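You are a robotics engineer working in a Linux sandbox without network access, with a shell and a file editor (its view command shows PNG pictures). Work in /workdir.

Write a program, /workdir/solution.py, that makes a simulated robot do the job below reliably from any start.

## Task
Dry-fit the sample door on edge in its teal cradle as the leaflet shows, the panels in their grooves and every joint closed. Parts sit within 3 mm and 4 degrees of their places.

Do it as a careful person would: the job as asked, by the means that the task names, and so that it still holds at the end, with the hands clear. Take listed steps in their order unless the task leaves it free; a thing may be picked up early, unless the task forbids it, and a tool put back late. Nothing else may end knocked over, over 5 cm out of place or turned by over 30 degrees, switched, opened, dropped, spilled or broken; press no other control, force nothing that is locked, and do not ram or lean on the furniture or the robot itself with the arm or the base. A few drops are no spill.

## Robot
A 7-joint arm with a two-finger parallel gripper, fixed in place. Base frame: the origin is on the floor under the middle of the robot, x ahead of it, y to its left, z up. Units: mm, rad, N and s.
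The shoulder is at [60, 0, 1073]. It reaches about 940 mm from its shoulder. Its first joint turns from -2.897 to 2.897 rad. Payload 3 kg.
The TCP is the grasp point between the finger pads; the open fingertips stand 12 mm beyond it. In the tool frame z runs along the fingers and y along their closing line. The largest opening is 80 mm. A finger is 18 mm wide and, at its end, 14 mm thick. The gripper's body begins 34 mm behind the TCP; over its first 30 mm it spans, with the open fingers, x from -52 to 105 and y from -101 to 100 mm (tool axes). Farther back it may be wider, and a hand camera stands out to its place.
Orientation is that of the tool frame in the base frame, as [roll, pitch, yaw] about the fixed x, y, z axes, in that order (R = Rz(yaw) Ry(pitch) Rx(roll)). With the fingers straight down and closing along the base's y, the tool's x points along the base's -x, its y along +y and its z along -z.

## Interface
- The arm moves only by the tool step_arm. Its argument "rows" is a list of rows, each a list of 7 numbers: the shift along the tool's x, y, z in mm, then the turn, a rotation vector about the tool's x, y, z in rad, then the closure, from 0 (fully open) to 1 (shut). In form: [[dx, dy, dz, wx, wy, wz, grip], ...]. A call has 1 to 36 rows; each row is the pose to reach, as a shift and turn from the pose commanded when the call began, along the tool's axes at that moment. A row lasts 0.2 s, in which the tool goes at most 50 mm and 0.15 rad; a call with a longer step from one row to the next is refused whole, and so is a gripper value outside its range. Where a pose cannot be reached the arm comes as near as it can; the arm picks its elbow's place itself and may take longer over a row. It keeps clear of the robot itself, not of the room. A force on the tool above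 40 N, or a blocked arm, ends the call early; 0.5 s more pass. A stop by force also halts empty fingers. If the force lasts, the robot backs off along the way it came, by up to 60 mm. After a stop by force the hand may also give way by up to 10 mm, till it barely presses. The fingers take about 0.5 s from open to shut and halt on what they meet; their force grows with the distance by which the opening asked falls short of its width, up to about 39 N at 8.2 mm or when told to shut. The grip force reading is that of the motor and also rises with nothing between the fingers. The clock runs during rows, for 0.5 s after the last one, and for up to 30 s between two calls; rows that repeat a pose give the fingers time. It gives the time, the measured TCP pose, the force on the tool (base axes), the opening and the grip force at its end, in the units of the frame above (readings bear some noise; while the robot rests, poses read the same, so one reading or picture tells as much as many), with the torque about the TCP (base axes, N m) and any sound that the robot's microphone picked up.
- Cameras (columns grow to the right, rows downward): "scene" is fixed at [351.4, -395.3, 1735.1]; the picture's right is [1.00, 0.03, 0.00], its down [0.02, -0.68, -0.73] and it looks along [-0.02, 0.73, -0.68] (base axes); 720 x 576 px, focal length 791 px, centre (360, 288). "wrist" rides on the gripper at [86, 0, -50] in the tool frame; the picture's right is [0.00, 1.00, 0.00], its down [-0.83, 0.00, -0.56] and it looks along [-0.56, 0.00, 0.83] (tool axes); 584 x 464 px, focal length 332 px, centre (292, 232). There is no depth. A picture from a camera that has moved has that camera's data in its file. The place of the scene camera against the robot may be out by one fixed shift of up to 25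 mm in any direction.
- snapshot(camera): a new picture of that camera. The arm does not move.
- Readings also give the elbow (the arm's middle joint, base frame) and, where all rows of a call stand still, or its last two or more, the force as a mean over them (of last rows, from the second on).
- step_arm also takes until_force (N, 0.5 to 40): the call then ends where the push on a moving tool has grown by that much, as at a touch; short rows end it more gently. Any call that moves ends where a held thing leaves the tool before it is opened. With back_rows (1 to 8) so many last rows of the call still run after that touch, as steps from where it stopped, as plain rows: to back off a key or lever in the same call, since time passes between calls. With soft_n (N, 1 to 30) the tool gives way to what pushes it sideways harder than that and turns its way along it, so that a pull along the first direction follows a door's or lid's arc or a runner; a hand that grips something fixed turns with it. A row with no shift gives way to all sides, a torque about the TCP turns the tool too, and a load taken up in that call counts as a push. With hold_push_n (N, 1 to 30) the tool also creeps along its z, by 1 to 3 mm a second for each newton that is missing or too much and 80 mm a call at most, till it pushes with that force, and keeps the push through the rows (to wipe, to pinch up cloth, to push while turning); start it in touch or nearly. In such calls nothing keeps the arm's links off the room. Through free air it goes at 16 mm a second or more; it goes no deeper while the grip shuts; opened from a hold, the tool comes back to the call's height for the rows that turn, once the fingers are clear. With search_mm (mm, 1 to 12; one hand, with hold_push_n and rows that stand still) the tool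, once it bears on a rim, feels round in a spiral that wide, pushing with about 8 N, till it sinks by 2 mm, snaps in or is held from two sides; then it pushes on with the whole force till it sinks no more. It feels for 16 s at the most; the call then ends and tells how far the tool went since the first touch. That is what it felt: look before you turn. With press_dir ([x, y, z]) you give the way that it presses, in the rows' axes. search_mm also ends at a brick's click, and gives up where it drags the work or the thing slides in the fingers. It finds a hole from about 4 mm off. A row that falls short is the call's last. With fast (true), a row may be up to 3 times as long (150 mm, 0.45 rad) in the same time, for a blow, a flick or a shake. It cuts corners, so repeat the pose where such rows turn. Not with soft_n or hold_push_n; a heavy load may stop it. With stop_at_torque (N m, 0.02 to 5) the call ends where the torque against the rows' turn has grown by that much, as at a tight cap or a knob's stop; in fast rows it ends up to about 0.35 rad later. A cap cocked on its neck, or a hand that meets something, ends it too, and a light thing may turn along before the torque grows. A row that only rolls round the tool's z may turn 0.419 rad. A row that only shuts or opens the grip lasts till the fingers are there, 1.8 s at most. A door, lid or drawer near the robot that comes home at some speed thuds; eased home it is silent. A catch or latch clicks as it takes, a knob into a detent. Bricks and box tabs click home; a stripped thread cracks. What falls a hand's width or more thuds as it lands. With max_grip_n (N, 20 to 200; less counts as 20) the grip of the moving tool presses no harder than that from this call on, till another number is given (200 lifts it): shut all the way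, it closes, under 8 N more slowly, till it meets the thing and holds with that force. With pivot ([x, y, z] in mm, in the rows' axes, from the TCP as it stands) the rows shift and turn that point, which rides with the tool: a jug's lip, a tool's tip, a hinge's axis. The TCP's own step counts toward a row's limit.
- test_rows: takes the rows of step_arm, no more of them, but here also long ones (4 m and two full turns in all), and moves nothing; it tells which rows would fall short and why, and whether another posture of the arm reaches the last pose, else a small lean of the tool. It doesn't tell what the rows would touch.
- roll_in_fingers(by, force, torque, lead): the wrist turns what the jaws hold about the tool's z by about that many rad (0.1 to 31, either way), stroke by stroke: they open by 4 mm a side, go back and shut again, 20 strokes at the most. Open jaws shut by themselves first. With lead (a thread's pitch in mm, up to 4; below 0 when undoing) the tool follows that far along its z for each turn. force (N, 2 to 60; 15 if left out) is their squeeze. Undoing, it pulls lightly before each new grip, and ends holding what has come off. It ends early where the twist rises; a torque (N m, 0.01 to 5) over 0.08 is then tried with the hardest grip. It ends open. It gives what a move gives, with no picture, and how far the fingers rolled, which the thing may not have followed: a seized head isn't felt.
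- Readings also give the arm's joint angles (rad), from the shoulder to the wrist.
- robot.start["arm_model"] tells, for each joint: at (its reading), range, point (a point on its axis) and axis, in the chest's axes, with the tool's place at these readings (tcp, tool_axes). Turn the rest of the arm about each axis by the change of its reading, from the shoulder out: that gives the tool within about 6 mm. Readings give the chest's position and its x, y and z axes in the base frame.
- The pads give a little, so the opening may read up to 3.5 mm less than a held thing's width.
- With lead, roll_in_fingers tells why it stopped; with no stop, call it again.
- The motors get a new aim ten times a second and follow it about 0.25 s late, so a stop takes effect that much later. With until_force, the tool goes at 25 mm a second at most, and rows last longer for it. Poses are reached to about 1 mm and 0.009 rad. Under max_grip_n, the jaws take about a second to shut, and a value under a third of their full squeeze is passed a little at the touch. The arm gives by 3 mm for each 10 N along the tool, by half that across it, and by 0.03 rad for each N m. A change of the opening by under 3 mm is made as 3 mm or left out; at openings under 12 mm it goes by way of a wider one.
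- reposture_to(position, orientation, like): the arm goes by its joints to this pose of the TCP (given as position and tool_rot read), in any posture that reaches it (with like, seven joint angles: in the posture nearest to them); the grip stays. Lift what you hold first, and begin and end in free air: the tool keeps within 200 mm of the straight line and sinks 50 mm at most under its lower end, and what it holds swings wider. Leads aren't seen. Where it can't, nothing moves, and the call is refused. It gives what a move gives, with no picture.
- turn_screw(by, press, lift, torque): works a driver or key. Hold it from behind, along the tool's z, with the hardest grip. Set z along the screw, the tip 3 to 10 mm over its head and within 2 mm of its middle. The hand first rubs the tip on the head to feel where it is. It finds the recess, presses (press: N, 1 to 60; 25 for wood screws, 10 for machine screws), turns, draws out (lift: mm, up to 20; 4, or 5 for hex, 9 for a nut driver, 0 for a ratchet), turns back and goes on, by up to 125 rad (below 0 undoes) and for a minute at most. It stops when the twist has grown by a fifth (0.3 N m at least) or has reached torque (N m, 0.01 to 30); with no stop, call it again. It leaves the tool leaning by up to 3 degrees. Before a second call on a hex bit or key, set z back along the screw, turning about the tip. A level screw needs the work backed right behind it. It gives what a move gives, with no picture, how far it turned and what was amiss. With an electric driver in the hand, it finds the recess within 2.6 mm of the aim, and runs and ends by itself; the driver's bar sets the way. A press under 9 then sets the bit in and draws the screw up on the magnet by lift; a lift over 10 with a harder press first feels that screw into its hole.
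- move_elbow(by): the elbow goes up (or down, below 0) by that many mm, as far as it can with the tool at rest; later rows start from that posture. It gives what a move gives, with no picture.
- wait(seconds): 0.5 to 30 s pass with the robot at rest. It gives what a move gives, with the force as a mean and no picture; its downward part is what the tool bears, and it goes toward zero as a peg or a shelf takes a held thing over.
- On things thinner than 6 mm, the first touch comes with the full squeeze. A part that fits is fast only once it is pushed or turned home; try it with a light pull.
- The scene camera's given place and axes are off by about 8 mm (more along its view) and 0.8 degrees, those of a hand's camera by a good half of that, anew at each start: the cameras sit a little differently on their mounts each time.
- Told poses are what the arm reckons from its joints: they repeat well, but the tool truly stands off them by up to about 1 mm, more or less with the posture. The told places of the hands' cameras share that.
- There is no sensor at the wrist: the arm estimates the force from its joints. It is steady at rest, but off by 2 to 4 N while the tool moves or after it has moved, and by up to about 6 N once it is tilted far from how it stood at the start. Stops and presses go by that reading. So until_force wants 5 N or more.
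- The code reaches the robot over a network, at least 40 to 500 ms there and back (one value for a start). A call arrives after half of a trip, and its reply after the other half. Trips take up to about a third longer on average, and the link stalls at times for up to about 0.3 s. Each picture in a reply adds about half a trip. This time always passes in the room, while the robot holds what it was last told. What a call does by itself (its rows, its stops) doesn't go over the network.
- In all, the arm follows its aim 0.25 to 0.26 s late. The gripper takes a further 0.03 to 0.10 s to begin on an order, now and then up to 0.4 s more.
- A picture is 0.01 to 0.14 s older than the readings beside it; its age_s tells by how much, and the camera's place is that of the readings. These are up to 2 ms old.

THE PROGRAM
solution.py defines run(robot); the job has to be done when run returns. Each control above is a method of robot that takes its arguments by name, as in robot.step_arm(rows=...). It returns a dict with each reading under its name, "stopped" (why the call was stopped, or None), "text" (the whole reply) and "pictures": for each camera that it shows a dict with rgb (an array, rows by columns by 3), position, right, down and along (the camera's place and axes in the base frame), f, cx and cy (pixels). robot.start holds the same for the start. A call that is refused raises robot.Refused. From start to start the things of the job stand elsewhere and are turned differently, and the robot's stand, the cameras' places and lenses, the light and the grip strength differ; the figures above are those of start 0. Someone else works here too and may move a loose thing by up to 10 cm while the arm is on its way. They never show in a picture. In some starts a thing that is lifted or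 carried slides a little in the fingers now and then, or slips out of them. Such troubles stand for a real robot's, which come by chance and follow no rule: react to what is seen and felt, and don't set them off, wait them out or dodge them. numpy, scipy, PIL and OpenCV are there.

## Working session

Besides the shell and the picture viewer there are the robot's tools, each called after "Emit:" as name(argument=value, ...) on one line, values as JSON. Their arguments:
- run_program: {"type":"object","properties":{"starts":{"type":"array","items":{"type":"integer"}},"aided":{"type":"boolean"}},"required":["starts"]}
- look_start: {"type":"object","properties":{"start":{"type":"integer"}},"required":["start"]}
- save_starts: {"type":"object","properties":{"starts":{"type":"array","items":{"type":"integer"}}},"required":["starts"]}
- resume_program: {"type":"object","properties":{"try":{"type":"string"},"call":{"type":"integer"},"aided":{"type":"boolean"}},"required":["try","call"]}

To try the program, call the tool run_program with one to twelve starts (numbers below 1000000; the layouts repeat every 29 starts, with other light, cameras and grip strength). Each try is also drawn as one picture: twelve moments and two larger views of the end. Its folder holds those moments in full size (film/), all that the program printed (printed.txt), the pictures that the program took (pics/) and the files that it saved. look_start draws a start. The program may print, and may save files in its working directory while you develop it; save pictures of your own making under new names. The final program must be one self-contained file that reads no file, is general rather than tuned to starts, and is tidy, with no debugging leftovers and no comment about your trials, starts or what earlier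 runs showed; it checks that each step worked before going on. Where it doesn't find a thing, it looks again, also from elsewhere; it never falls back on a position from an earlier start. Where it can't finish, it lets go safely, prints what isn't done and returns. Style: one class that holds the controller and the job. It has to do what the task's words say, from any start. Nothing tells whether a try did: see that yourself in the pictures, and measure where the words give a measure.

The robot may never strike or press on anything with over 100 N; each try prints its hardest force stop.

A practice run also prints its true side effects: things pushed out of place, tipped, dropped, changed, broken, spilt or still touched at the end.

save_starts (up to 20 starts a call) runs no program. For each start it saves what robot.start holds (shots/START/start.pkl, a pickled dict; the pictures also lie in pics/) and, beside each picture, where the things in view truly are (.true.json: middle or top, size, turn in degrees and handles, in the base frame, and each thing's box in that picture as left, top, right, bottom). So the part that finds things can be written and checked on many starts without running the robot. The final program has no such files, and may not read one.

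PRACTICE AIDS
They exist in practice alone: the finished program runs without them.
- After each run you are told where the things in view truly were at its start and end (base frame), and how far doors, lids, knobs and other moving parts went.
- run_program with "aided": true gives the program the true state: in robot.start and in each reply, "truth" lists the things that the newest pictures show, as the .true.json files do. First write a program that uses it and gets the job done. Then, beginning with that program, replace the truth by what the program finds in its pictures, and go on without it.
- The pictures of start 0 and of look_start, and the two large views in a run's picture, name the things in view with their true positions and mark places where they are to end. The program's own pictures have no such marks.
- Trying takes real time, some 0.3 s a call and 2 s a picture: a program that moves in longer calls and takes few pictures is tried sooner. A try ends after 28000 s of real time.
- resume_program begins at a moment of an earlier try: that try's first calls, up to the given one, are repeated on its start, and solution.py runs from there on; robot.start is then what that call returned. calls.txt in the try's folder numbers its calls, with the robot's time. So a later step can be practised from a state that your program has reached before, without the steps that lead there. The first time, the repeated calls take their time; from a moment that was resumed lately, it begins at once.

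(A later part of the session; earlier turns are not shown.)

```bash
cd /workdir/dev; cat p4_find.py p5_grasp.py
```

```text
# ---------------------------------------------------------------- finding parts

def tints(view):
    """Per pixel how much it looks like wood and like a pale tenon, judged against the grey board."""
    if view.tints is None:
        shades = np.log(view.image + 4)
        spots = np.array(list(product(range(-430, 431, 10), range(-150, 151, 10), [0])))
        spots = spots[in_frame(view, project(view, spots))]
        spots = spots[~hidden(view, spots, [KIT])]
        if len(spots) > 20:
            colours = sample(shades, project(view, spots)[None])[0]
            warmth = colours[:, 0] - colours[:, 2]
            shades = shades - np.median(colours[warmth <= np.percentile(warmth, 40)], 0)
        red, green, blue = shades.transpose(2, 0, 1)
        wood = np.clip((red - blue - 0.12) / 0.15, 0, 1) * np.clip((red - green - 0.03) / 0.08, 0, 1)
        view.tints = np.dstack([wood, 2 * green - red - blue]).astype(np.float32)
    return view.tints


def silhouette(view, solids):
    """1 where the picture shows one of these shapes, each given with its pose and a margin in pixels."""
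    mask = np.zeros(view.image.shape[:2], np.float32)
    for shape, pose, margin in solids:
        for corners in shape.corners:
            outline = cv2.convexHull(project(view, apply(pose, corners)).astype(np.int32))
            cv2.polylines(cv2.fillConvexPoly(mask, outline, 1), [outline], True, 1, margin)
    return mask


def plan_maps(views, known, height, xs, ys):
    """Edge direction (two layers) and woodiness at one height, averaged over the views; known parts are left out."""
    total, count = np.zeros((len(ys), len(xs), 3), np.float32), np.full((len(ys), len(xs), 1), 0.3, np.float32)
    for view in views:
        covered = silhouette(view, [(view.fingers, true_tool(view), 15)] + [(SHAPES[b.kind], b.pose, 1) for b in known])
        layers = np.dstack([np.log(view.image + 30), tints(view)[..., 0], 1 - covered])
        seen, valid = plan_view(view, layers, shift(z=height), xs, ys)
        colour = seen[..., :3] - 0.5 * seen[..., :3].mean(2, keepdims=True)
        gx, gy = (cv2.Sobel(colour, -1, *order) / 4 for order in ((1, 0), (0, 1)))
        energy = (gx * gx + gy * gy).sum(2) + 0.04 ** 2
        weight = (valid * seen[..., 4])[..., None]
        total += weight * np.dstack([(gy * gy - gx * gx).sum(2) / energy, -2 * (gx * gy).sum(2) / energy, seen[..., 3]])
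        count += weight
    return cv2.GaussianBlur(total / count, (0, 0), 0.8)


def find_rectangles(views, known, length, width, height, most):
    """Poses (x along the length) of the best wooden rectangles of that size that face up at that height."""
    pixel = 2.0
    xs, ys = np.arange(-600, 541, pixel), np.arange(-280, 301, pixel)
    maps = plan_maps(views, known, height, xs, ys)
    best, angles = np.full(maps.shape[:2], -1.0), np.zeros(maps.shape[:2])
    side = int(np.hypot(length, width) / pixel / 2) + 3
    u, v = np.meshgrid(*[np.arange(-side, side + 1) * pixel] * 2)
    for angle in np.radians(np.arange(0, 180, 450 / length)):
        along, across = np.abs(u * np.cos(angle) + v * np.sin(angle)), np.abs(v * np.cos(angle) - u * np.sin(angle))
        sides = np.maximum(0, 2 - np.abs(across - width / 2)) * (along < length / 2)
        ends = np.maximum(0, 2 - np.abs(along - length / 2)) * (across < width / 2)
        inside = (along < length / 2 - 3) & (across < width / 2 - 3)
        edges = maps[..., 0] * np.cos(2 * angle) + maps[..., 1] * np.sin(2 * angle)
        score = (cv2.filter2D(edges, -1, 0.7 * sides / sides.sum() - 0.3 * ends / ends.sum())
                 + cv2.filter2D(maps[..., 2], -1, inside / inside.sum()) - 1)
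        angles[score > best] = np.degrees(angle)
        best = np.maximum(best, score)
    peaks = np.argwhere((best == cv2.dilate(best, np.ones((9, 9)))) & (best > 0.03))
    peaks = peaks[np.argsort(-best[tuple(peaks.T)])[:most]]
    return [shift(xs[column], ys[row], height) @ turn(z=angles[row, column]) for row, column in peaks]


def stray_wood(view, known):
    """Per pixel 1 for wood on the board that no known body accounts for, -1 where no part is, 0 where that can't be told."""
    board, cradle, holders = (silhouette(view, [(SHAPES[kind], np.eye(4), 3)]) for kind in ("board", "cradle", "slots"))
    covered = silhouette(view, [(view.fingers, true_tool(view), 15)] + [(SHAPES[b.kind], b.pose, 3) for b in known])
    wood = tints(view)[..., 0]
    signs = wood * np.maximum(cv2.erode(board, np.ones((13, 13))), cradle) - (1 - wood) * (1 - cradle)
    return cv2.GaussianBlur(signs * (1 - covered) * (1 - holders), (0, 0), 1.5)


def stray_poses(views, kind, known, groups=16, size=200):
    """Rough poses in which a part would cover the stray wood in all views; each group of random guesses breeds one."""
    half = HALF_SIZES[family(kind)]
    cells = half * list(product(*[np.linspace(-1, 1, 2 * n + 1)[1::2] for n in np.ceil(np.sqrt(half / 2)).astype(int)]))
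    maps, random = [stray_wood(view, known) for view in views], np.random.default_rng(0)

    def cover(points):
        for view, signs in zip(views, maps):
            pixels = project(view, points)
            yield sample(signs, pixels) * in_frame(view, pixels)

    places = random.uniform([-460, -180, 0], [460, 180, 130], (300, 300, 3))
    places = random.permutation(places.reshape(-1, 3)[np.argsort(sum(cover(places)), None)[-groups * size:]])
    axes = Rotation.random(len(places), random).as_matrix()
    for spread in np.geomspace(25, 1.5, 20):
        noise = random.normal(size=(len(places), 6)) * spread * random.random((len(places), 1))
        places = places + noise[:, :3] / 2
        axes = axes @ Rotation.from_rotvec(noise[:, 3:] / np.sqrt(half @ half - half ** 2)).as_matrix()
        merit = -2 * places[:, 2] - 40 * np.maximum(0, np.abs(axes[:, 2]) @ half - places[:, 2] - 4)
        for view, covered in zip(views, cover(places[:, None] + cells @ axes.transpose(0, 2, 1))):
            rays = view.camera[:3, 3] - places
            area = np.abs((rays[:, None] @ axes)[:, 0]) @ (half.prod() / half) / np.linalg.norm(rays, axis=1)
            merit += area * covered.mean(1)
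        best = np.argsort(-merit.reshape(groups, size))[:, :size // 10] + size * np.arange(groups)[:, None]
        places, axes = places[np.tile(best, 10).ravel()], axes[np.tile(best, 10).ravel()]
    return [np.r_[np.c_[rot, place], [[0, 0, 0, 1]]] for rot, place in zip(axes[::size], places[::size])]


def best_fit(views, kind, guesses, others, sigma, reaches=(6, 4, 3, 2, 1.5)):
    """The best supported of the fits from several first guesses, as a body with its `support`."""
    things = [body(kind, guess, sigma) for guess in guesses]
    for thing in things:
        fit(views, [thing], others, reaches)
        share, thing.count = edge_support(views, thing, others)
        thing.support = share * min(1.0, thing.count / (25 * len(views)))
    return max(things, key=lambda thing: thing.support)


def likeliest(views, kind, guesses, others, slack, most):
    """The few guesses that the pictures support best as they are."""
    shares = [edge_support(views, body(kind, guess), others, slack)[0] for guess in guesses]
    return [guesses[i] for i in np.argsort(shares)[::-1][:most]]


def fit_in_hand(view, part, width, others):
    """Fits a held part. One that is held by its width settles a little, and may have slid across the pads."""
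    if width < 40:
        return best_fit([view], part.kind, [part.pose], others, [0.4, 0.7, 0.4, 0.5, 1, 0.5], (5, 3, 2, 1.5))
    sigma, reaches = [0.7, 3, 3, 4, 0.7, 0.7], (14, 10, 7, 5, 3, 2, 1.5)
    stayed = best_fit([view], part.kind, [part.pose], others, sigma, reaches)
    if stayed.support > 0.55:
        return stayed
    guesses = [part.pose @ shift(0, y, z) for y, z in product(range(-16, 17, 4), range(-24, 25, 8))]
    slid = best_fit([view], part.kind, likeliest([view], part.kind, guesses, [], 4, 8), others, sigma, reaches)
    return slid if slid.support > stayed.support + 0.2 else stayed


def fit_in_door(view, part, others, sure):
    """Fits a part of the door; unless it sits home with a support of `sure`, it may be caught on its way down or lean."""
    near = (4, 3, 2, 1.5)
    play, guesses = 2, [part.pose @ shift(x) for x in (0, -5, 5)]
    if part.kind == "bottom stile":
        play, guesses = 0.2, [shift(-part.pose[0, 3]) @ part.pose]
    if part.kind == "top stile":
        guesses = likeliest([view], "stile ends", [part.pose @ shift(x) for x in np.arange(-60, 61, 1.5)], others, 1, 1)
    seated = best_fit([view], part.kind, guesses, others, [play, 0.5, 0.2, 0.2, 0.1, 0.3], near)
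    if seated.count < 20:
        seated.pose, seated.support = part.pose, woodiness(view, part)
        return seated
    if seated.support > sure:
        return seated
    caught = [seated.pose @ shift(z=z) @ turn(y=tilt) for z, tilt in ((9, 0), (4.5, 1.7), (4.5, -1.7), (9, 3.2), (9, -3.2))]
    leaning = [shift(z=STILE_TOP) @ turn(x=lean) @ shift(z=-STILE_TOP) @ part.pose for lean in (-8, -6, -3.5, 3.5, 6, 8)]
    astray = best_fit([view], part.kind, caught + leaning, others, [play, 1, 3, 1.5, 1.5, 0.5], near)
    return astray if astray.support > seated.support + 0.18 else seated


def shade(view, thing, others, xs, ys, zs):
    """Mean log colour over a grid of points on a body, or None where most of them can't be seen."""
    points = apply(thing.pose, list(product(xs, ys, zs)))
    pixels = project(view, points)
    seen = in_frame(view, pixels) & ~hidden(view, points, [thing] + others)
    return np.log(sample(view.image, pixels[seen][None])[0] + 10).mean(0) if seen.mean() > 0.5 else None


def woodiness(view, panel):
    """How much of a panel's face shows as wood."""
    points = apply(panel.pose, list(product(range(-30, 31, 10), [0], range(-40, 41, 10))))
    return sample(tints(view)[..., 0], project(view, points)[None]).mean()


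def groove_signs(views, rail, others):
    """For both sides of a rail, how much its tenons' corners differ from their middles: they are cut away at a groove."""
    signs = {-1: [], 1: []}
    for view, side, end in product(views, (-1, 1), (-1, 1)):
        eye = apply(inv(rail.pose), view.camera[:3, 3])
        if abs(eye[1]) > 0.5 * np.linalg.norm(eye):
            corner, middle = (shade(view, rail, others, side * np.array(xs), [2.9 * np.sign(eye[1])],
                                    end * np.array([58, 59.5, 61])) for xs in ((16, 18, 20), (3, 6, 9)))
            if corner is not None and middle is not None:
                signs[side].append(np.linalg.norm(corner - middle - 0.7 * (corner - middle).mean()))
    return [np.median(signs[side]) if signs[side] else 0.1 for side in (-1, 1)]


def name_rails(views, rails, known):
    """Tells the mid rail from the end rails and turns each end rail's frame towards its groove."""
    signs = [groove_signs(views, rail, known + [r for r in rails if r is not rail]) for rail in rails]
    both = [min(pair) for pair in signs]
    mid_known = any(b.kind == "mid rail" for b in known)
    ends_known = sum(b.kind == "end rail" for b in known)
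    for rail, (left, right), sign in zip(rails, signs, both):
        is_mid = not mid_known and sign == max(both) and (sign > 0.12 or len(rails) + ends_known == 3)
        rail.kind = "mid rail" if is_mid else "end rail"
        if left > right:
            rail.pose = rail.pose @ turn(z=180)


def name_stiles(views, stiles, known):
    """Turns each stile's groove, which shows as a dark line, the right way; if it points up, that is the bottom stile."""
    for stile in stiles:
        others, darkness = known + [other for other in stiles if other is not stile], []
        for z in (22.6, -22.6):
            pairs = [[shade(view, stile, others, range(-140, 141, 20), ys, [z]) for ys in ((-7, 7), (-1, 1))] for view in views]
            steps = [np.abs(lips - groove).mean() for lips, groove in pairs if lips is not None and groove is not None]
            darkness.append(np.mean(steps) if steps else 0.1)
        if darkness[0] > darkness[1]:
            stile.pose = stile.pose @ turn(x=180)
    if stiles and not any(b.kind == "bottom stile" for b in known):
        stile = min(stiles, key=lambda stile: stile.pose[2, 2])
        if stile.pose[2, 2] < -0.5 or sum("stile" in b.kind for b in known + stiles) == 2:
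            stile.kind, stile.pose = "bottom stile", stile.pose @ turn(x=180)


def find_leaflet(views, others):
    guesses = [shift(x, y, -11) @ turn(z=yaw) for x, y, yaw in product(range(-48, 49, 16), (164, 182), (-2, 3))]
    return best_fit(views, "leaflet", guesses, others, [10, 8, 0.1, 0.05, 0.05, 3])


def has_space(thing, others):
    """Whether a part could lie like this; as grooves aren't cut out of the boxes, some overlap is allowed."""
    return all(gap_between([thing], [other]) > (-6 if other is KIT else -4 if other.kind == thing.kind == "panel" else -12)
               for other in others)


def find_parts(views, known, last_seen, least, anywhere=False):
    """The parts that the views show with at least this support, besides the known ones; they have yet to be named."""
    found = []

    def collect(kind, candidates, sigma, reaches=(6, 4, 3, 2, 1.5)):
        wanted = PARTS[family(kind)] - sum(family(b.kind) == family(kind) for b in known + found)
        for guesses in candidates() if wanted > 0 else []:
            others = [KIT] + known + found
            thing = best_fit(views, kind, guesses, others, sigma, reaches)
            if thing.support > least and has_space(thing, others):
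                found.append(thing)
                wanted -= 1
                if not wanted:
                    return

    def stiles_on_edge():
        return [[top @ shift(0, dy, dz - 22.5) for dy in (0, -6, 6) for dz in (0, -12)]
                for top in find_rectangles(views, known, 320, 19, 45, 4) + find_rectangles(views, known, 320, 19, 33, 3)]

    def rails_lying():
        poses = [(0, 0, 0), (12, 0, 0), (-6, 0, 0), (0, 10, 0), (0, -10, 0), (-2, 0, 15), (-2, 0, -15)]
        return [[top @ shift(z=dz - 9.5) @ turn(z=90) @ turn(x=90) @ turn(x=pitch, z=roll) for dz, pitch, roll in poses]
                for top in find_rectangles(views, known, 110, 45, 19, 8)]

    def in_slots(slots, height):
        return lambda: [[shift(x + dx, y, height) for dx in (0, -8, 8, -24, 24)] for x, y in slots]

    def in_groove(kind, height, span):
        guesses = [shift(x, 0, height) for x in range(-span, span + 1, 4)]
        return lambda: [likeliest(views, kind, guesses, known + found, 2, 3)]

    def astray(kind, *changes):
        return lambda: [[pose @ change for pose in stray_poses(views, kind, known + found) for change in (np.eye(4), *changes)]]

    collect("panel", in_slots(PANEL_STANDS, 64.5), [6, 1, 1, 2, 1, 1])
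    collect("top stile", stiles_on_edge, [8, 6, 6, 4, 2, 2])
    collect("rail", rails_lying, [8, 8, 8, 6, 6, 8])
    collect("rail", in_slots(RAIL_HOLDERS, HOLDER_HEIGHT + 55), [6, 1, 1, 2, 2, 2])
    for part in last_seen:
        kind = {"stile": "top stile"}.get(family(part.kind), family(part.kind))
        collect(kind, lambda: [[part.pose]], [6, 6, 6, 4, 4, 4])
    for kind, height, span in [("top stile", STILE_TOP - 22.5, 0), ("top stile", MIDDLE + 77.5, 40),
                               *[("rail", MIDDLE, 136)] * 3, *[("panel", MIDDLE, 104)] * 2]:
        collect(kind, in_groove(kind, height, span), [3, 2, 1, 3, 1, 1])
    if anywhere:
        for kind, *changes in [("panel", turn(y=90)), ("top stile", turn(x=180), shift(20), shift(-20)), ("rail", turn(z=90))]:
            collect(kind, astray(kind, *changes), [10] * 6, (12, 9, 6, 4, 3, 2, 1.5))
    return found


def name_parts(views, found, known):
    for name, kind in ((name_stiles, "top stile"), (name_rails, "rail")):
        name(views, [b for b in found if b.kind == kind], [KIT] + known + [b for b in found if b.kind != kind])
    for part in found:
        top_up(part)

# ---------------------------------------------------------------- grasps

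HAND = hand_boxes()
TOP = {"bottom stile": 22.5, "top stile": 22.5, "end rail": 55.0, "mid rail": 55.0, "panel": 64.5}


def option(cost, pose, settled, width, opening, flip=None):
    """A way to hold a part: the tool's pose in the part's frame as it comes, and once the pads have squared the part."""
    return SimpleNamespace(cost=cost, pose=pose, settled=settled, width=width, opening=opening, flip=flip)


def top_grasps(part):
    """Grasps from above across the thickness of a part that stands on edge."""
    width = 6.0 if part.kind == "panel" else 19.0
    if "stile" in part.kind:
        places, depths, rolls = (0, -30, 30), (18, 13, 9, 6), (0, -3, 3, -5.5, 5.5, -8, 8)
    else:
        places, depths, rolls = (0,), (24 if part.kind == "panel" else 18, 14), (0,)
    options = []
    for x, depth, roll, heading, tilt in product(places, depths, rolls, (0, 180), (0, -12, 12, -24, 24)):
        poses = (shift(x, 0, TOP[part.kind] - depth) @ turn(z=heading) @ turn(x=r) @ turn(y=tilt) @ turn(x=180)
                 for r in (roll, 0))
        cost = abs(x) / 15 + abs(roll) / 4 + abs(tilt) / 8 + (depths[0] - depth) / 12 + (depth < 8) / 2
        options.append(option(cost, *poses, width, width + 22))
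    return options


def flat_grasps(part, places, leans, rolls):
    """Grasps across the width of a lying rail; `lean` is the fingers' angle to its length, 90 being square."""
    options = []
    for flip in (flip for flip in HALF_TURNS if (part.pose @ flip)[2, 1] < 0):
        for (i, place), (j, lean), roll, lift in product(enumerate(places), enumerate(leans), rolls, (4, 6.5, 9)):
            poses = [flip @ shift(0, -lift, place) @ turn(z=r) @ turn(x=lean) @ turn(z=-90) @ turn(x=180) for r in (roll, 0)]
            options += [option(0.5 * i + 0.5 * j + abs(roll) / 4 + k + (lift - 4) / 3, *poses, 45.0, opening, flip)
                        for k, opening in enumerate((72, 60, 53)) if opening > 50 + abs(roll) / 3]
    return options


def moving_grasps(part):
    """All grasps by which a stile or a lying rail can be moved elsewhere."""
    if "stile" in part.kind:
        return top_grasps(part)
    return flat_grasps(part, (0, 15, -15, 30, -30, 40, -40, 48, -48), (90, 75, 105, 60, 120, 50), (0, -6, 6, -12, 12))


def easy_grasps(rail):
    """A few grasps of a lying rail that leave the fingers plenty of room."""
    return [grasp for grasp in flat_grasps(rail, (0, 35, -35), (90, 60, 120), (0,)) if grasp.opening > 70]


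def fingertip_presses(part):
    """Ways to put both fingertips on the upper face of a lying part; wide apart they steer it best."""
    half = 3.0 if part.kind == "panel" else 9.5
    spreads = [(56, 0, 0)] + [(22, place, 0) for place in (-25, 25)] + list(product([12], (0, -30, 30), (-45, 45, 90)))
    options = []
    for flip in (flip for flip in HALF_TURNS if (part.pose @ flip)[2, 1] < 0):
        for (opening, place, yaw), lean in product(spreads, (0, 20, -20, 35, -35, 48, -48)):
            pose = (flip @ shift(0, -half, place) @ turn(y=yaw) @ turn(z=lean) @ turn(x=-90)
                    @ shift(-9 * np.sign(lean), 0, -11.5))
            options.append(option(abs(lean) / 30 - opening / 15 + abs(place) / 30, pose, pose, 0.0, opening))
    return sorted(options, key=lambda press: press.cost)


def hand_is_clear(poses, opening, obstacles, margin=1.0):
    """For each tool pose, whether fingers and hand keep clear of the obstacles."""
    poses = np.reshape(poses, (-1, 4, 4))
    near = np.linalg.norm(obstacles[0][:, :3, 3] - poses[:, :3, 3].mean(0), axis=1) - np.linalg.norm(obstacles[1], axis=1)
    near = near < 250 + np.linalg.norm(np.ptp(poses[:, :3, 3], axis=0))
    obstacles = obstacles[0][near], obstacles[1][near]
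    if not near.any():
        return np.ones(len(poses), bool)
    return (clearance(poses, finger_boxes(opening), obstacles) > margin) & (clearance(poses, HAND, obstacles) > margin + 3)
```

```bash
cd /workdir/dev; sed -n 1,340p p6_job.py
```

```text
# ---------------------------------------------------------------- the job

TABLE = body("table", np.eye(4))
BOARD_BELOW_SHOULDER = 341.0
HOVER = 70.0
SWING_HEIGHT = 130.0
MOST_MOVES = 45
MOST_MISHAPS = 8
SURVEY = [([0, -30, 0], 430, -90, 0), ([-300, -30, 0], 420, -90, 5), ([-300, -60, 0], 400, 150, 30),
          ([-60, -60, 0], 400, 150, 30), ([230, -50, 30], 420, 180, 15)]
SEARCH = [([300, -30, 0], 420, -90, 5), ([0, 90, 0], 380, 180, 25), ([-120, 90, 0], 380, 0, 25),
          ([0, -150, 0], 380, -90, 0), ([-450, 40, 0], 420, -90, 0)]
STILE_SPOTS = [(216, 95), (-230, 105), (200, -135), (-200, -135), (0, -135), (260, -135), (-260, -135)]
RAIL_SPOTS = [0, 90, -90, 180, 45, -45, 135, -150, 250, -210, 320, -280]
FRONT = ([0, 0, 115], 300, -90, -25)
LEAFLET = [SimpleNamespace(name=name, kind=kind, pose=pose) for name, kind, pose in (
    ("bottom stile", "bottom stile", shift(z=STILE_TOP - 22.5)),
    ("left end rail", "end rail", shift(-137.5, 0, MIDDLE)),
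    ("left panel", "panel", shift(-68.75, 0, MIDDLE - 0.5)),
    ("mid rail", "mid rail", shift(z=MIDDLE)),
    ("right end rail", "end rail", shift(137.5, 0, MIDDLE) @ turn(z=180)),
    ("right panel", "panel", shift(68.75, 0, MIDDLE - 0.5)),
    ("top stile", "top stile", shift(z=MIDDLE + 77.5)))]
FINISHED = [body(step.kind, shift(0, y, 3) @ step.pose) for step in LEAFLET[:-1] for y in (-4, 4)]


def camera_pose(target, distance, heading, tilt):
    """The tool's pose from which the hand camera looks at the target."""
    return (shift(*target) @ turn(z=heading) @ turn(y=-tilt) @ turn(x=180)
            @ shift(0.561 * distance - 86, 0, 50 - 0.828 * distance))


def upright(part):
    return part.pose[2, 2] > 0.9


def in_door(part):
    x, y, z = part.pose[:3, 3]
    return upright(part) and abs(y) < 0.1 * z + 3 and abs(x) < 150


def in_place(part, step):
    """Whether a part sits home; one that is only just put in has to be closer than one that was passed before."""
    limit = 2.6 if part.kind == "panel" or part.step is step else 1.6
    offsets = [apart(part.pose, pose) for pose in same_poses(step.kind, step.pose)]
    return part.kind == step.kind and any(distance < limit and angle < 2.5 for distance, angle in offsets)


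def lift_to_clear(kind, pose, others):
    """How far a part has to be above this pose to be free of everything."""
    lifts = np.arange(0, 200, 2.0)
    gaps = clearance([shift(z=z) @ pose for z in lifts], boxes_of([body(kind, np.eye(4))]), boxes_of(others))
    return lifts[gaps < 3].max(initial=0) + 3


def stays_up(start, end):
    """Whether a part that is dragged like this stays on the board, or on the table if it lies there."""
    on_board = [(np.abs(pose[:2, 3]) < limit).all() for pose, limit in ((start, [440, 160]), (end, [425, 145]))]
    return on_board[1] or not on_board[0] and end[1, 3] > -180


class Mishap(Exception):
    """Something did not go as planned; the scene has to be looked over before going on."""


class DoorFitter:
    """Moves the arm, keeps track of the parts and works through the leaflet."""

    def __init__(self, robot):
        self.robot = robot
        self.arm = arm_model(robot.start)
        self.reading = robot.start
        self.frame = np.eye(4)      # the kit frame in the base frame
        self.aim = self.tool        # the tool pose last commanded, in the base frame
        self.mount = np.eye(4)      # the hand camera's mounting error
        self.bias = np.eye(4)       # where the tool truly is, seen from its told pose
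        self.closure = 0.0
        self.fixtures = [KIT, TABLE]
        self.parts = []
        self.held = None
        self.errand = None          # the plan by which the held part was taken
        self.gripped = None         # the held part's pose in the tool frame when the fingers shut
        self.in_hand = None         # the same as last measured

    # ------------------------------------------------------------ state

    @property
    def tool(self):
        """The tool's pose as the arm tells it."""
        pose = shift(*self.reading["position"])
        pose[:3, :3] = Rotation.from_euler("xyz", self.reading["tool_rot"]).as_matrix()
        return inv(self.frame) @ pose

    @property
    def joints(self):
        return np.array(self.reading["joint angles"])

    @property
    def gap(self):
        return self.reading["finger_gap"]

    def around(self, part=None):
        """All known bodies but this one."""
        return [b for b in self.fixtures + self.parts if b is not part]

    def steps_left(self):
        return [step for step in LEAFLET if not any(part.step is step for part in self.parts)]

    def take_note(self, reply):
        self.reading = reply
        if self.held:
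            self.held.pose = self.tool @ self.bias @ self.in_hand
            if self.gap < self.errand.grasp.width - 4:
                part, self.held = self.held, None
                part.pose = self.errand.origin
                raise Mishap(f"the {part.kind} slipped out of the fingers")

    # ------------------------------------------------------------ moving

    def glide(self, goal, pace=25.0, touch=None):
        """Moves the tool straight to the goal, `pace` mm a row; tells whether something stopped it."""
        while True:
            start = self.aim
            twist = to_twist(inv(start) @ self.frame @ goal)
            count = int(max(np.linalg.norm(twist[:3]) / pace, np.linalg.norm(twist[3:]) / 0.08)) + 1
            shares = np.arange(1, min(count, 36) + 1) / count
            rows = [[*(twist * share).tolist(), self.closure] for share in shares]
            self.reading = self.robot.step_arm(rows=rows, **({"until_force": touch} if touch else {}))
            stopped, reached = bool(self.reading["stopped"]), self.frame @ self.tool
            gone = (inv(start) @ reached)[:3, 3] @ twist[:3] / max(twist[:3] @ twist[:3], 1.0)
            self.aim = start @ from_twist(twist * (np.clip(gone, 0, 1) if stopped else shares[-1]))
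            if stopped and apart(self.aim, reached)[0] > 2:
                self.aim = reached
            self.take_note(self.reading)
            if stopped and "blocked" in self.reading["stopped"]:
                raise Mishap("the arm was blocked")
            if stopped or count <= 36:
                return stopped

    def move(self, goal, pace=25.0, touch=None):
        """Glides through what should be free air, and makes sure of getting there."""
        for _ in range(2):
            if self.glide(goal, pace, touch):
                raise Mishap(f"the arm was stopped: {self.reading['stopped']}")
            if apart(self.tool, goal)[0] < 3:
                return
            log("short", to_twist(inv(goal) @ self.tool), self.reading["force"])
            self.aim = self.frame @ self.tool
        raise Mishap("the arm did not get where it was sent")

    def rise(self, height, pace=10.0):
        self.move(shift(z=height) @ inv(self.frame) @ self.aim, pace)

    def set_fingers(self, opening):
        closure = float(np.clip(1 - opening / 80, 0, 1))
        if closure != self.closure:
            self.closure = closure
            self.take_note(self.robot.step_arm(rows=[[0, 0, 0, 0, 0, 0, closure]] * 2))

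    def follow(self, poses, joints):
        """Joint angles for poses close to the posture `joints`, or None if one is out of reach."""
        solved, arrived = solve_joints(self.arm, self.frame @ np.array(poses), np.tile(joints, (len(poses), 1)), 24, 0.15)
        return solved if arrived.all() and joint_room(self.arm, solved).min() > LEAST_ROOM else None

    def has_room(self, tools, margin):
        """For each tool pose, whether the hand keeps this margin, and what it holds enough more to slide in the fingers."""
        obstacles = boxes_of(self.around(self.held))
        room = hand_is_clear(tools, self.gap, obstacles, margin)
        if self.held:
            room &= clearance(tools @ self.in_hand, boxes_of([body(self.held.kind, np.eye(4))]), obstacles) > margin + 20
        return room

    def headroom(self, pose):
        """How far the tool has to be above this pose to swing freely."""
        heights = max(0.0, SWING_HEIGHT - pose[2, 3]) + np.arange(0, 241, 20.0)
        return heights[self.has_room(np.array([shift(z=z) @ pose for z in heights]), 25).argmax()]

    def swings_clear(self, start, end):
        """Whether the joints can turn evenly from one posture to the other; the arm won't if the tool sinks far."""
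        tools, points, _ = forward(self.arm, np.linspace(start, end, 10 + int(25 * np.abs(end - start).max())))
        return (tools[:, 2, 3].min() > tools[[0, -1], 2, 3].min() - 30 and self.has_room(inv(self.frame) @ tools, 20).all()
                and link_clearance(apply(inv(self.frame), points), boxes_of(self.around(self.held))).min() > 12)

    def find_way(self, start, end):
        """The shortest clear way between two postures, if any, through postures drawn towards a point high over the board."""
        shoulder = apply(inv(self.frame), self.arm.points[0])
        hub = apply(self.frame, shoulder + [*-450 * shoulder[:2] / np.linalg.norm(shoulder[:2]), 150])
        stops = np.repeat(np.linspace(start, end, 5), 5, axis=0)
        poses = forward(self.arm, stops)[0]
        poses[:, :3, 3] += np.tile([0.12, 0.25, 0.45, 0.7, 1.0], 5)[:, None] * (hub - poses[:, :3, 3]) * [0.3, 0.3, 1]
        stops = np.clip(solve_joints(self.arm, poses, stops, 16, 0.1)[0], self.arm.low + LEAST_ROOM, self.arm.high - LEAST_ROOM)
        stops = np.vstack([start, end, stops])
        lengths = 1 + np.linalg.norm(stops[:, None] - stops, axis=2)
        while True:
            onward, way = dijkstra(lengths, indices=1, return_predecessors=True)[1], [0]
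            if onward[0] < 0:
                return None
            while way[-1] != 1:
                way.append(onward[way[-1]])
            blocked = next(((a, b) for a, b in zip(way, way[1:]) if not self.swings_clear(stops[a], stops[b])), None)
            if blocked is None:
                return stops[way[1:]]
            lengths[blocked] = lengths[blocked[::-1]] = 0

    def swing(self, joints, splits=3):
        """Goes to a posture by the joints; if that is refused, in parts, and the shortest of those straight."""
        pose = forward(self.arm, joints[None])[0][0]
        try:
            self.reading = self.robot.reposture_to(
                position=pose[:3, 3].tolist(), like=joints.tolist(),
                orientation=Rotation.from_matrix(pose[:3, :3]).as_euler("xyz").tolist())
        except self.robot.Refused:
            if splits:
                self.swing((self.joints + joints) / 2, splits - 1)
                self.swing(joints, splits - 1)
            else:
                self.move(inv(self.frame) @ pose)
            return
        astray = self.reading["stopped"] or apart(pose, self.frame @ self.tool)[0] > 3
        self.aim = self.frame @ self.tool if astray else pose
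        self.take_note(self.reading)
        if self.reading["stopped"]:
            raise Mishap(f"the arm was stopped: {self.reading['stopped']}")

    def travel(self, goal, joints):
        """Goes to a pose with the given posture: straight up out of tight places, across, and straight down."""
        for extra in (0, 70, 140):
            up, down = self.headroom(self.tool) + extra / 3, self.headroom(goal) + extra
            if up > 1:
                self.rise(up, 25)
            end = solve_joints(self.arm, self.frame @ shift(z=down) @ goal, joints[None], 24, 0.15 * bool(down))[0][0]
            way = self.find_way(self.joints, end)
            if way is not None:
                break
        else:
            raise Mishap("no clear way was found")
        self.bias = np.eye(4)
        for stop in way:
            for between in np.linspace(self.joints, stop, 2 + int(np.abs(stop - self.joints)[:6].max() / 1.7))[1:]:
                self.swing(between)
        if apart(inv(self.frame) @ self.aim, goal)[0] > 0.5:
            self.move(goal)

    def posture_above(self, pose, rise, obstacles, near):
        """Joint angles `rise` above a tool pose, if the arm can come straight down from there to the pose."""
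        for joints in postures(self.arm, self.frame @ pose, near)[:4]:
            path = self.follow([shift(z=z) @ pose for z in (0, rise / 2, rise)], joints)
            if path is not None and link_clearance(apply(inv(self.frame), forward(self.arm, path)[1]), obstacles).min() > 3:
                return path[-1]
        return None

    # ------------------------------------------------------------ looking

    def look(self):
        """A picture from the hand, lined up with the kit and with the bottom stile once that is fitted."""
        view = make_view(self.robot.snapshot(camera="wrist")["pictures"]["wrist"], self.frame, self.tool, self.gap, self.mount)
        fit([view], [body("kit", np.eye(4), FIXED)], self.fixtures[2:] + self.parts, [5, 3, 2, 1.5], settle=True)
        self.bias = inv(view.tool) @ true_tool(view)
        return view

    def go_to_look(self, target, distance, heading, tilt):
        obstacles = boxes_of(self.around(self.held))
        for turned, tilted in product((0, 25, -25, 50, -50), (0, 12, -12)):
            pose = camera_pose(target, distance, heading + turned, tilt + tilted)
            joints = self.posture_above(pose, 0, obstacles, self.joints)
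            if joints is not None and hand_is_clear(pose, 80, obstacles, 15)[0]:
                self.travel(pose, joints)
                return True
        return False

    def glimpse_kit(self):
        """The kit's rough place and the leaflet from the scene camera; the arm moves aside if it hides the cradle."""
        shoulder, picture = self.arm.points[0], self.robot.start["pictures"]["scene"]
        for aside in (-0.5, 1.0, -0.5):
            scene = make_view(picture, np.eye(4))
            score, rough = find_cradle(scene, shoulder, shoulder[2] - BOARD_BELOW_SHOULDER)
            if score > 0.3:
                kit = body("kit", rough, [20, 20, 15, 1, 1, 3])
                fit([scene], [kit], [], [12, 9, 7, 5, 3, 2, 1.5])
                scene.camera = inv(kit.pose) @ scene.camera
                self.frame, self.fixtures = rough, [KIT, TABLE, find_leaflet([scene], [KIT])]
                return
            self.rise(max(0.0, shoulder[2] + 100 - self.aim[2, 3]), 25)
            self.swing(self.joints + [aside, 0, 0, 0, 0, 0, 0])
            picture = self.robot.snapshot(camera="scene")["pictures"]["scene"]
        raise Mishap("the cradle is not to be seen")

    def find_kit(self):
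        """Sets the kit frame and the hand camera's mounting from a round of pictures, and finds the parts in them."""
        self.glimpse_kit()
        shots = [(self.robot.snapshot(camera="wrist")["pictures"]["wrist"], self.frame @ self.tool)
                 for spot in SURVEY if self.go_to_look(*spot)]
        if not shots:
            raise Mishap("the kit is out of reach")
        mount = mount_from_pads([make_view(picture, np.eye(4), tool) for picture, tool in shots])
        views = [make_view(picture, np.eye(4), tool, 80, mount) for picture, tool in shots]
        rough = find_cradle(views[0], self.arm.points[0], self.frame[2, 3])[1]
        kit = body("kit", rough, [20, 20, 10, 0.01, 0.01, 3])
        fit(views[:1], [kit], [], [10, 7, 5, 3])
        fit(views, [kit], [], [12, 9, 6])
        fit(views, [kit], [], [6, 5, 4, 3, 2, 1.5, 1.5], settle=True, mounting=True)
        log("kit", edge_support(views, kit, []), to_twist(views[0].mount), self.fixtures[2])
        if edge_support(views, kit, [])[0] < 0.45:
            raise Mishap("the cradle could not be measured")
        self.frame, self.mount = kit.pose, views[0].mount
        for view in views:
            view.told, view.tool, view.camera = (inv(self.frame) @ p for p in (view.told, view.tool, view.camera))
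        self.take_stock(views)

    def take_stock(self, views):
        """Finds the parts outside the door anew, looking from further places while some are missing."""
        fitted = [part for part in self.parts if in_door(part)]
        last_seen = [part for part in self.parts if not in_door(part)]
        found = find_parts(views, fitted, last_seen, 0.55)
        if len(fitted + found) < len(LEAFLET):
            views = views + [self.look() for spot in SEARCH if self.go_to_look(*spot)]
            for least in (0.6, 0.52, 0.45):
                found += find_parts(views, fitted + found, last_seen, least, anywhere=True)
        name_parts(views, found, fitted)
        self.parts = fitted + found
        log("stock", self.parts)

    def survey(self):
        """Looks the whole board over."""
        self.inspect()
        self.take_stock([self.look() for spot in SURVEY if self.go_to_look(*spot)])
        if any(in_door(part) and not part.step for part in self.parts):
            self.inspect()

    def neighbours(self, part):
        """The bodies that may hide this part."""
        return [b for b in self.around(part) if b is not TABLE]

    def check_hold(self):
        """Measures how the part sits in the fingers."""
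        view = self.look()
        self.held.pose = true_tool(view) @ self.gripped
        found = fit_in_hand(view, self.held, self.errand.grasp.width, self.neighbours(self.held))
        log("hold", found.kind, found.support, to_twist(inv(true_tool(view)) @ found.pose @ inv(self.gripped)), found.pose[:3, 3])
```

```bash
cd /workdir/dev; sed -n 340,670p p6_job.py; cat tail.py x_drop.py
```

```text
        log("hold", found.kind, found.support, to_twist(inv(true_tool(view)) @ found.pose @ inv(self.gripped)), found.pose[:3, 3])
        if found.support > 0.4:
            self.in_hand = inv(true_tool(view)) @ found.pose
        self.held.pose = true_tool(view) @ self.in_hand

    def inspect(self):
        """Measures the door's parts from the front; forgets those that have gone and tells whether all were there."""
        self.set_fingers(80)
        self.go_to_look(*FRONT)
        view = self.look()
        fitted = [part for part in self.parts if in_door(part)]
        for part in fitted:
            height = next(step.pose[2, 3] for step in LEAFLET if step.kind == part.kind)
            part.pose = shift(part.pose[0, 3], 0, height) @ turn(z=180 * (part.pose[0, 0] < 0))
        for part in sorted(fitted, key=lambda part: -part.pose[2, 3]):
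            closed = any(other.step is LEAFLET[-1] and other is not part for other in fitted)
            found = fit_in_door(view, part, self.neighbours(part), 0.35 if closed else 0.55)
            part.pose = found.pose
            part.step = next((step for step in LEAFLET if in_place(part, step)), None)
            log("inspect", part.kind, found.support, found.pose[:3, 3], np.degrees(np.arccos(min(1, found.pose[2, 2]))), bool(part.step))
            if found.support < 0.35:
                self.parts = [other for other in self.parts if other is not part]
        return all(any(part is other for other in self.parts) for part in fitted)

    # ------------------------------------------------------------ picking and placing

    def plan(self, part, grasps, targets=None, extra=()):
        """The cheapest grasp that works where the part is and at one of `targets(grasp)`, or None."""
        others = self.around(part) + list(extra)
        obstacles = boxes_of(others)
        reachable, lifts = {}, {}

        def posture(place, hold, opening):
            pose = place @ hold
            way = [shift(z=z) @ pose for z in (12, 35, HOVER)]
            if not (hand_is_clear(pose, opening, obstacles)[0] and hand_is_clear(way, opening, obstacles).all()):
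                return None
            if place.tobytes() not in lifts:
                lifts[place.tobytes()] = max(HOVER, lift_to_clear(part.kind, place, others) + 35)
            key = (*np.round(pose[:3, :3].ravel() * 20), *np.round(pose[:3, 3] / 10))
            if key not in reachable:
                reachable[key] = self.posture_above(pose, lifts[place.tobytes()], obstacles, self.joints)
            return reachable[key]

        for grasp in sorted(grasps, key=lambda g: g.cost):
            start = posture(part.pose, grasp.pose, grasp.opening)
            for target in [] if start is None else targets(grasp) if targets else [None]:
                end = start if target is None else posture(target, grasp.settled, grasp.width + 14)
                if end is not None:
                    return SimpleNamespace(part=part, grasp=grasp, origin=part.pose, start=start, target=target, end=end)
        return None

    def hover(self, plan):
        """Goes over a part, measures it from close by and sets the fingers."""
        part, grasp = plan.part, plan.grasp
        self.set_fingers(80)
        self.travel(shift(z=HOVER) @ part.pose @ grasp.pose, plan.start)
        sigma = [2, 2, 0.4, 1, 0.4, 2] if upright(part) else [3, 1.5, 3, 2, 3, 2]
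        found = best_fit([self.look()], part.kind, [part.pose], self.neighbours(part), sigma, (8, 6, 4, 3, 2, 1.5))
        log("hover", part.kind, found.support, to_twist(inv(part.pose) @ found.pose), found.pose[:3, 3])
        if found.support < 0.4:
            raise Mishap(f"the {part.kind} is no longer where it was")
        part.pose = plan.origin = found.pose
        self.set_fingers(grasp.opening)

    def pick(self, plan):
        part, grasp = plan.part, plan.grasp
        log("pick", part.kind, grasp.cost, grasp.opening, part.pose[:3, 3], to_twist(grasp.pose))
        self.hover(plan)
        goal = part.pose @ grasp.pose @ inv(self.bias)
        self.move(shift(z=35) @ goal)
        self.move(goal, 4, 10)
        self.set_fingers(0)
        log("gap", self.gap, self.reading["grip_force"], self.reading["force"])
        if not -3.5 < self.gap - grasp.width < 2:
            raise Mishap(f"the fingers missed the {part.kind}")
        offset = to_twist(inv(self.tool @ self.bias) @ part.pose @ grasp.pose) * [1, 0, 1, 0, 1, 0]
        self.held, self.errand, part.step = part, plan, None
        self.gripped = self.in_hand = from_twist(offset) @ inv(grasp.settled)

    def tool_for(self, pose):
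        """The told tool pose that brings the held part to this pose."""
        return pose @ inv(self.in_hand) @ inv(self.bias)

    def carry(self, pose, joints):
        """Lifts the held part out and brings it over a pose; gives the height from which it enters there."""
        others = self.around(self.held)
        self.rise(lift_to_clear(self.held.kind, self.held.pose, others) + 35, 8)
        entry = lift_to_clear(self.held.kind, pose, others)
        self.travel(shift(z=entry + 35) @ pose @ inv(self.in_hand), joints)
        self.check_hold()
        return entry

    def lower(self, pose):
        """Lines the held part up over a pose and lowers it till it bears on something; gives the height that is left."""
        drop = self.held.pose[2, 3] - pose[2, 3]
        self.glide(self.tool_for(shift(z=drop) @ pose), 4, 12)
        self.glide(self.tool_for(shift(z=-7) @ pose), 2 if drop < 30 else 3.5, 10)
        log("lower", self.held.pose[:3, 3] - pose[:3, 3], self.reading["force"], bool(self.reading["stopped"]))
        return self.held.pose[2, 3] - pose[2, 3]

    def seat(self, pose, entry):
        """Puts the held part down from `entry` mm above; in the door, it tries a little aside if it stops short.

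        A part that stops short all the same, and not by a tenon's length, has shifted in the fingers.
        """
        self.glide(self.tool_for(shift(z=entry + 3) @ pose), 8, 12)
        self.check_hold()
        left = self.lower(pose)
        if in_door(body(self.held.kind, pose)):
            for aside in ((0, 1.5), (0, -1.5), (2, 0), (-2, 0), (0, 3), (0, -3), (0, 0)):
                if left > 3.5:
                    self.rise(12, 5)
                    left = self.lower(shift(*aside) @ pose)
            if 7 < left < 11:
                raise Mishap(f"the {self.held.kind} would not go in")
        if left > 33:
            raise Mishap(f"something is in the way of the {self.held.kind}")
        self.held.pose = pose

    def nudge(self, pose):
        """Rights the held part, shifts it along the groove and presses it down."""
        self.check_hold()
        self.glide(self.tool_for(shift(self.held.pose[0, 3] - pose[0, 3], 0, 1.5) @ pose), 2, 10)
        self.lower(pose)

    def release(self):
        part, self.held = self.held, None
        self.set_fingers(self.errand.grasp.width + 14)
        self.rise(45)
        if part.pose[2, 2] < -0.9 and "stile" not in part.kind:
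            part.pose = part.pose @ turn(x=180)

    def place(self, pose, joints):
        """Brings the held part to a pose from above and lets go."""
        self.seat(pose, self.carry(pose, joints))
        self.release()

    def transfer(self, plan):
        self.pick(plan)
        self.place(plan.target, plan.end)

    def let_go(self):
        """Frees the hand after a mishap: what it holds goes back where it came from, or else straight down."""
        if not self.held:
            self.set_fingers(min(self.gap + 14, 80))
            self.rise(60)
            return
        try:
            self.place(self.errand.origin, self.errand.start)
        except Mishap:
            if self.held:
                self.lower(shift(z=-self.held.pose[2, 3]) @ self.held.pose)
                self.release()

    # ------------------------------------------------------------ lying rails

    def plan_stand_up(self, step, rail):
        """Plans to stand a lying rail in the groove: at its place if the fingers have room there, else beside it."""
        grasps = flat_grasps(rail, (40, 30, 48, 20), (45, 50, 40, 55), (0,))
        for grasp in grasps:
            grasp.cost += 3 * (step.kind == "end rail" and grasp.flip[0, 0] * step.pose[0, 0] < 0)
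        spots = [shift(x, 0, MIDDLE) for x in (55 if step.kind == "mid rail" else step.pose[0, 3], 55, -55)]
        standing = [TABLE] + [part for part in self.parts if in_door(part) and part.kind != "bottom stile"]
        spots = [spot for spot in spots if gap_between([body(rail.kind, spot)], standing) > 10][:1]
        return self.plan(rail, grasps, lambda grasp: [spot @ inv(grasp.flip) for spot in spots]) if spots else None

    def handy(self, part, pose):
        """Whether a part that is put down like this can be taken easily when its turn comes."""
        start, part.pose = part.pose, pose
        if gap_between([part], [other for other in self.parts if other is not part]) < 25:
            plan = None
        elif "stile" in part.kind:
            plan = self.plan(part, top_grasps(part), extra=FINISHED)
        else:
            plan = self.plan_stand_up(next(s for s in self.steps_left() + LEAFLET if s.kind == part.kind), part)
        part.pose = start
        return plan is not None and plan.grasp.cost < 5

    def move_aside(self, part):
        """Moves a stile or a lying rail to a free spot; tells whether a way was found."""
        if "stile" in part.kind:
            spots = [shift(x, y, 22.5) @ turn(z=180 * (part.pose[0, 0] < 0)) for x, y in STILE_SPOTS]
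        else:
            spots = [shift(x, -118, 9.5) @ turn(z=yaw) @ turn(x=90 * np.sign(part.pose[2, 1]))
                     for x, yaw in product(RAIL_SPOTS, (0, 180, 35, 215, -35, 145))]
        handy = cache(lambda i: self.handy(part, spots[i]))
        plan = self.plan(part, moving_grasps(part), lambda grasp: (spot for i, spot in enumerate(spots) if handy(i)))
        if plan:
            self.transfer(plan)
        return bool(plan)

    def plan_drag(self, part, good):
        """Plans to drag a lying part under the fingertips to a place nearby where `good()` holds."""
        start, obstacles = part.pose, boxes_of(self.around(part))
        own = boxes_of([body(part.kind, np.eye(4))])
        least = min(clearance(shift(z=3) @ start, own, obstacles)[0], 2.5) - 0.5
        presses = list(islice(filter(None, (self.plan(part, [press]) for press in fingertip_presses(part))), 8))
        moves = sorted(product((25, 50, 90), range(0, 360, 45), (0, 30, -30, 60, -60)), key=lambda m: m[0] + abs(m[2]))
        for distance, heading, yaw in moves if presses and not good() else []:
            step = turn(z=heading)[:3, 0] * distance
            way = np.array([shift(*start[:3, 3] + share * step) @ turn(z=share * yaw) @ shift(*-start[:3, 3]) @ start
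                            for share in np.linspace(0, 1, 8)])
            if not stays_up(start, way[-1]) or clearance(shift(z=3) @ way, own, obstacles).min() < least:
                continue
            plan = next((plan for plan in presses if hand_is_clear(way @ plan.grasp.pose, plan.grasp.opening, obstacles).all()
                         and self.follow(way @ plan.grasp.pose, plan.start) is not None), None)
            part.pose = way[-1]
            worthwhile = plan and good()
            part.pose = start
            if worthwhile:
                plan.target = way[-1]
                return plan
        return None

    def drag(self, plan):
        part, press = plan.part, plan.grasp.pose
        log("drag", part.kind, part.pose[:3, 3], plan.target[:3, 3], apart(part.pose, plan.target), plan.grasp.opening, plan.grasp.cost)
        self.hover(plan)
        self.move(shift(z=12) @ part.pose @ press)
        if not self.glide(shift(z=-8) @ part.pose @ press, 2, 7):
            raise Mishap(f"the fingers missed the {part.kind}")
        depth = (self.tool - part.pose @ press)[2, 3] - 4.5
        self.glide(shift(z=depth) @ part.pose @ press, 2)
        self.glide(shift(z=depth) @ plan.target @ press, 4)
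        log("dragged", depth, self.reading["force"], self.reading["stopped"])
        part.pose = plan.target
        self.rise(45)
        self.survey()

    def fetch(self, parts):
        """Makes one of these parts easier to grip, by moving it or what is in its way; tells whether that could be done."""
        nearby = [p for p in self.parts if all(p is not part for part in parts) and gap_between([p], parts) < 60]
        free = [part for part in parts + nearby if part.kind != "panel" and not in_door(part)
                and not self.covered(part) and (self.shut_in(part) or not self.handy(part, part.pose))]
        if any(self.move_aside(part) for part in free):
            return True
        for rail in (part for part in free if "rail" in part.kind):
            plan = self.plan_drag(rail, lambda: self.plan(rail, easy_grasps(rail)))
            if plan:
                self.drag(plan)
                return True
        return False

    def shut_in(self, part):
        """Whether the door would be in the arm's way to this part later on."""
        return not (in_door(part) or part.kind == "panel" or self.plan(part, moving_grasps(part), extra=FINISHED))

    def covered(self, part):
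        others = [p for p in self.parts if p is not part and p.pose[2, 3] > part.pose[2, 3] + 3]
        return bool(others) and gap_between([body(part.kind, shift(z=12) @ part.pose)], others) < -3

    def raise_rail(self, step, rails):
        """Stands one of these rails up, or else works towards that."""
        plans = [plan for plan in (self.plan_stand_up(step, rail) for rail in rails if not self.covered(rail)) if plan]
        if plans:
            self.transfer(min(plans, key=lambda plan: plan.grasp.cost))
        elif not self.fetch(rails):
            raise Mishap(f"no {step.kind} can be gripped")

    # ------------------------------------------------------------ the steps

    def put_in(self, step, part):
        """Brings an upright part to its place from above; one that is nearly there is first tried with a nudge."""
        targets = sorted(same_poses(step.kind, step.pose), key=lambda pose: apart(pose, part.pose)[1])
        offset = np.abs(part.pose - step.pose)[:3, 3]
        part.nudged = not part.nudged and (offset < [7, 15, 3]).all() and apart(part.pose, targets[0])[1] < 10
        plan = self.plan(part, top_grasps(part), lambda grasp: targets[:1] if part.nudged else targets)
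        if plan is None:
            if not self.fetch([part]):
                raise Mishap(f"the {part.kind} can't be gripped")
        elif part.nudged:
            self.pick(plan)
            self.nudge(plan.target)
            self.release()
        else:
            self.transfer(plan)

    def advance(self, step):
        """Makes one move towards having this step done."""
        if step is LEAFLET[1] and any(self.shut_in(part) and self.fetch([part]) for part in self.parts):
            return
        parts = [part for part in self.parts if part.kind == step.kind and not part.step]
        standing = [part for part in parts if upright(part)]
        lids = [part for part in self.parts if part.kind == "top stile" and in_door(part)]
        if lids and parts and step is not LEAFLET[-1]:
            if not self.move_aside(lids[0]):
                raise Mishap("the top stile can't be taken off again")
        elif standing:
            self.put_in(step, min(standing, key=lambda part: apart(part.pose, step.pose)[0]))
        elif parts and "rail" in step.kind:
            self.raise_rail(step, parts)
        else:
            raise Mishap(f"no {step.kind} is to be seen")
        if not self.inspect():
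            raise Mishap("a part of the door is not where it was put")

    def work(self):
        """Works through the leaflet; after a mishap it frees the hand and looks everything over before going on."""
        mishaps, upset = 0, False
        for _ in range(MOST_MOVES):
            try:
                if upset:
                    self.let_go()
                if not self.parts:
                    self.find_kit()
                elif upset:
                    self.survey()
                upset = False
                if not self.steps_left() or mishaps > MOST_MISHAPS:
                    break
                log("STEP", self.steps_left()[0].name)
                self.advance(self.steps_left()[0])
            except Mishap as mishap:
                print(f"Mishap: {mishap}.")
                log("MISHAP", mishap)
                mishaps, upset = mishaps + 1, True
        if upset:
            with suppress(Mishap):
                self.let_go()
        left = ", ".join(step.name for step in self.steps_left())
        print(f"Not done: {left}." if left else "The door is dry-fitted.")
        log("END", left, mishaps)


def run(robot):
    DoorFitter(robot).work()


# ---- development only
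import pickle, time, traceback
_T0 = time.time(); _N = [0]
def _fmt(a):
    if isinstance(a, SimpleNamespace): return a.kind[:3] + _fmt(a.pose[:3, 3].round()) + (f"{a.support:.2f}" if hasattr(a, "support") else "")
    if isinstance(a, np.ndarray) and a.shape == (6,): a = a * [1, 1, 1, 57.3, 57.3, 57.3]
    if isinstance(a, (list, tuple, np.ndarray)): return "[" + " ".join(_fmt(x) for x in a) + "]"
    if isinstance(a, (float, np.floating)): return f"{a:.2f}".rstrip("0").rstrip(".") if abs(a) < 1 else f"{a:.1f}".rstrip("0").rstrip(".")
    return str(a)
_LOG = []
def log(*a):
    _LOG.append(f"{_N[0]} " + " ".join(_fmt(x) for x in a))
    if globals().get("VERBOSE"): print(_LOG[-1], flush=True)
class _Rec:
    def __init__(s, robot):
        s.robot, s.Refused, s.start, s.calls = robot, robot.Refused, robot.start, []
    def __getattr__(s, name):
        def call(**k):
            _N[0] += 1
            try: r = getattr(s.robot, name)(**k)
            except s.Refused as e:
                s.calls.append((name, k, str(e))); log("REFUSED", name, str(e)[:200]); raise
            c = dict(r)
            if c.get("pictures"): c["pictures"] = {n: dict(p, rgb=cv2.imencode(".png", p["rgb"])[1]) for n, p in c["pictures"].items()}
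            s.calls.append((name, k, c)); return r
        return call
_run = run
_ch = DoorFitter.check_hold
def _check_hold(self):
    if DEV_SCENE: self.robot.snapshot(camera="scene")
    return _ch(self)
DoorFitter.check_hold = _check_hold
DEV_SCENE = True
import copy, sys
_STATES = {}
def _state(f, where):
    return copy.deepcopy(dict(where=where, frame=f.frame, mount=f.mount, parts=f.parts, held=f.held, errand=f.errand, gripped=f.gripped, in_hand=f.in_hand,
                              leaflet=f.fixtures[2:], tool=f.tool, gap=f.gap, joints=f.joints, aim=f.aim, bias=f.bias, closure=f.closure))
_look = DoorFitter.look
def _looked(self):
    view = _look(self)
    _STATES[_N[0]] = dict(_state(self, sys._getframe(1).f_code.co_name), error=view.error)
    return view
DoorFitter.look = _looked
def run(robot):
    rec = _Rec(robot)
    try: _run(rec)
    except Exception: log(traceback.format_exc())
    finally:
        pickle.dump(dict(start=rec.start, calls=rec.calls, source=_SRC, states=_STATES), open("rec.pkl", "wb"))
        open("log.txt", "w").write("\n".join(_LOG) + "\n")
        print("calls", _N[0], "real", round(time.time() - _T0), "|", _LOG[-1][-150:])


DEV_SCENE = False
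class Dropper(DoorFitter):
    armed = None
    def swing(self, joints, splits=3):
        if self.held and self.held.kind == self.armed and self.rng.random() < (0.6 if apart(forward(self.arm, joints[None])[0][0], self.frame @ self.errand.target)[0] > 260 else 1):
            self.armed = None
            super().swing(self.joints + (joints - self.joints) * self.rng.uniform(0.05, 1))
            part, self.held = self.held, None
            log("DROPPED", part.kind, part.pose[:3, 3])
            self.set_fingers(self.gap + 12)
            part.pose = self.errand.origin
            raise Mishap("dropped")
        super().swing(joints, splits)
    def work(self):
        self.rng = rng = np.random.default_rng(int(abs(self.robot.start["pictures"]["scene"]["f"]) * 1000))
        self.find_kit()
        drops = dict(zip(range(7), rng.random(7) < [0, 0.3, 0.6, 0.6, 0.6, 1, 1]))
        for k, step in enumerate(LEAFLET):
            self.armed = step.kind if drops[k] else None
            for _ in range(5):
                try:
                    if any(p.step is step for p in self.parts): break
                    log("STEP", step.name)
                    self.advance(step)
                except Mishap as m:
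                    log("MISHAP", m)
                    if "to be seen" in str(m) or "gripped" in str(m): break
                    try:
                        self.let_go(); self.survey()
                    except Mishap as m: log("MISHAP2", m)
        log("END")
def _run(robot): Dropper(robot).work()
```

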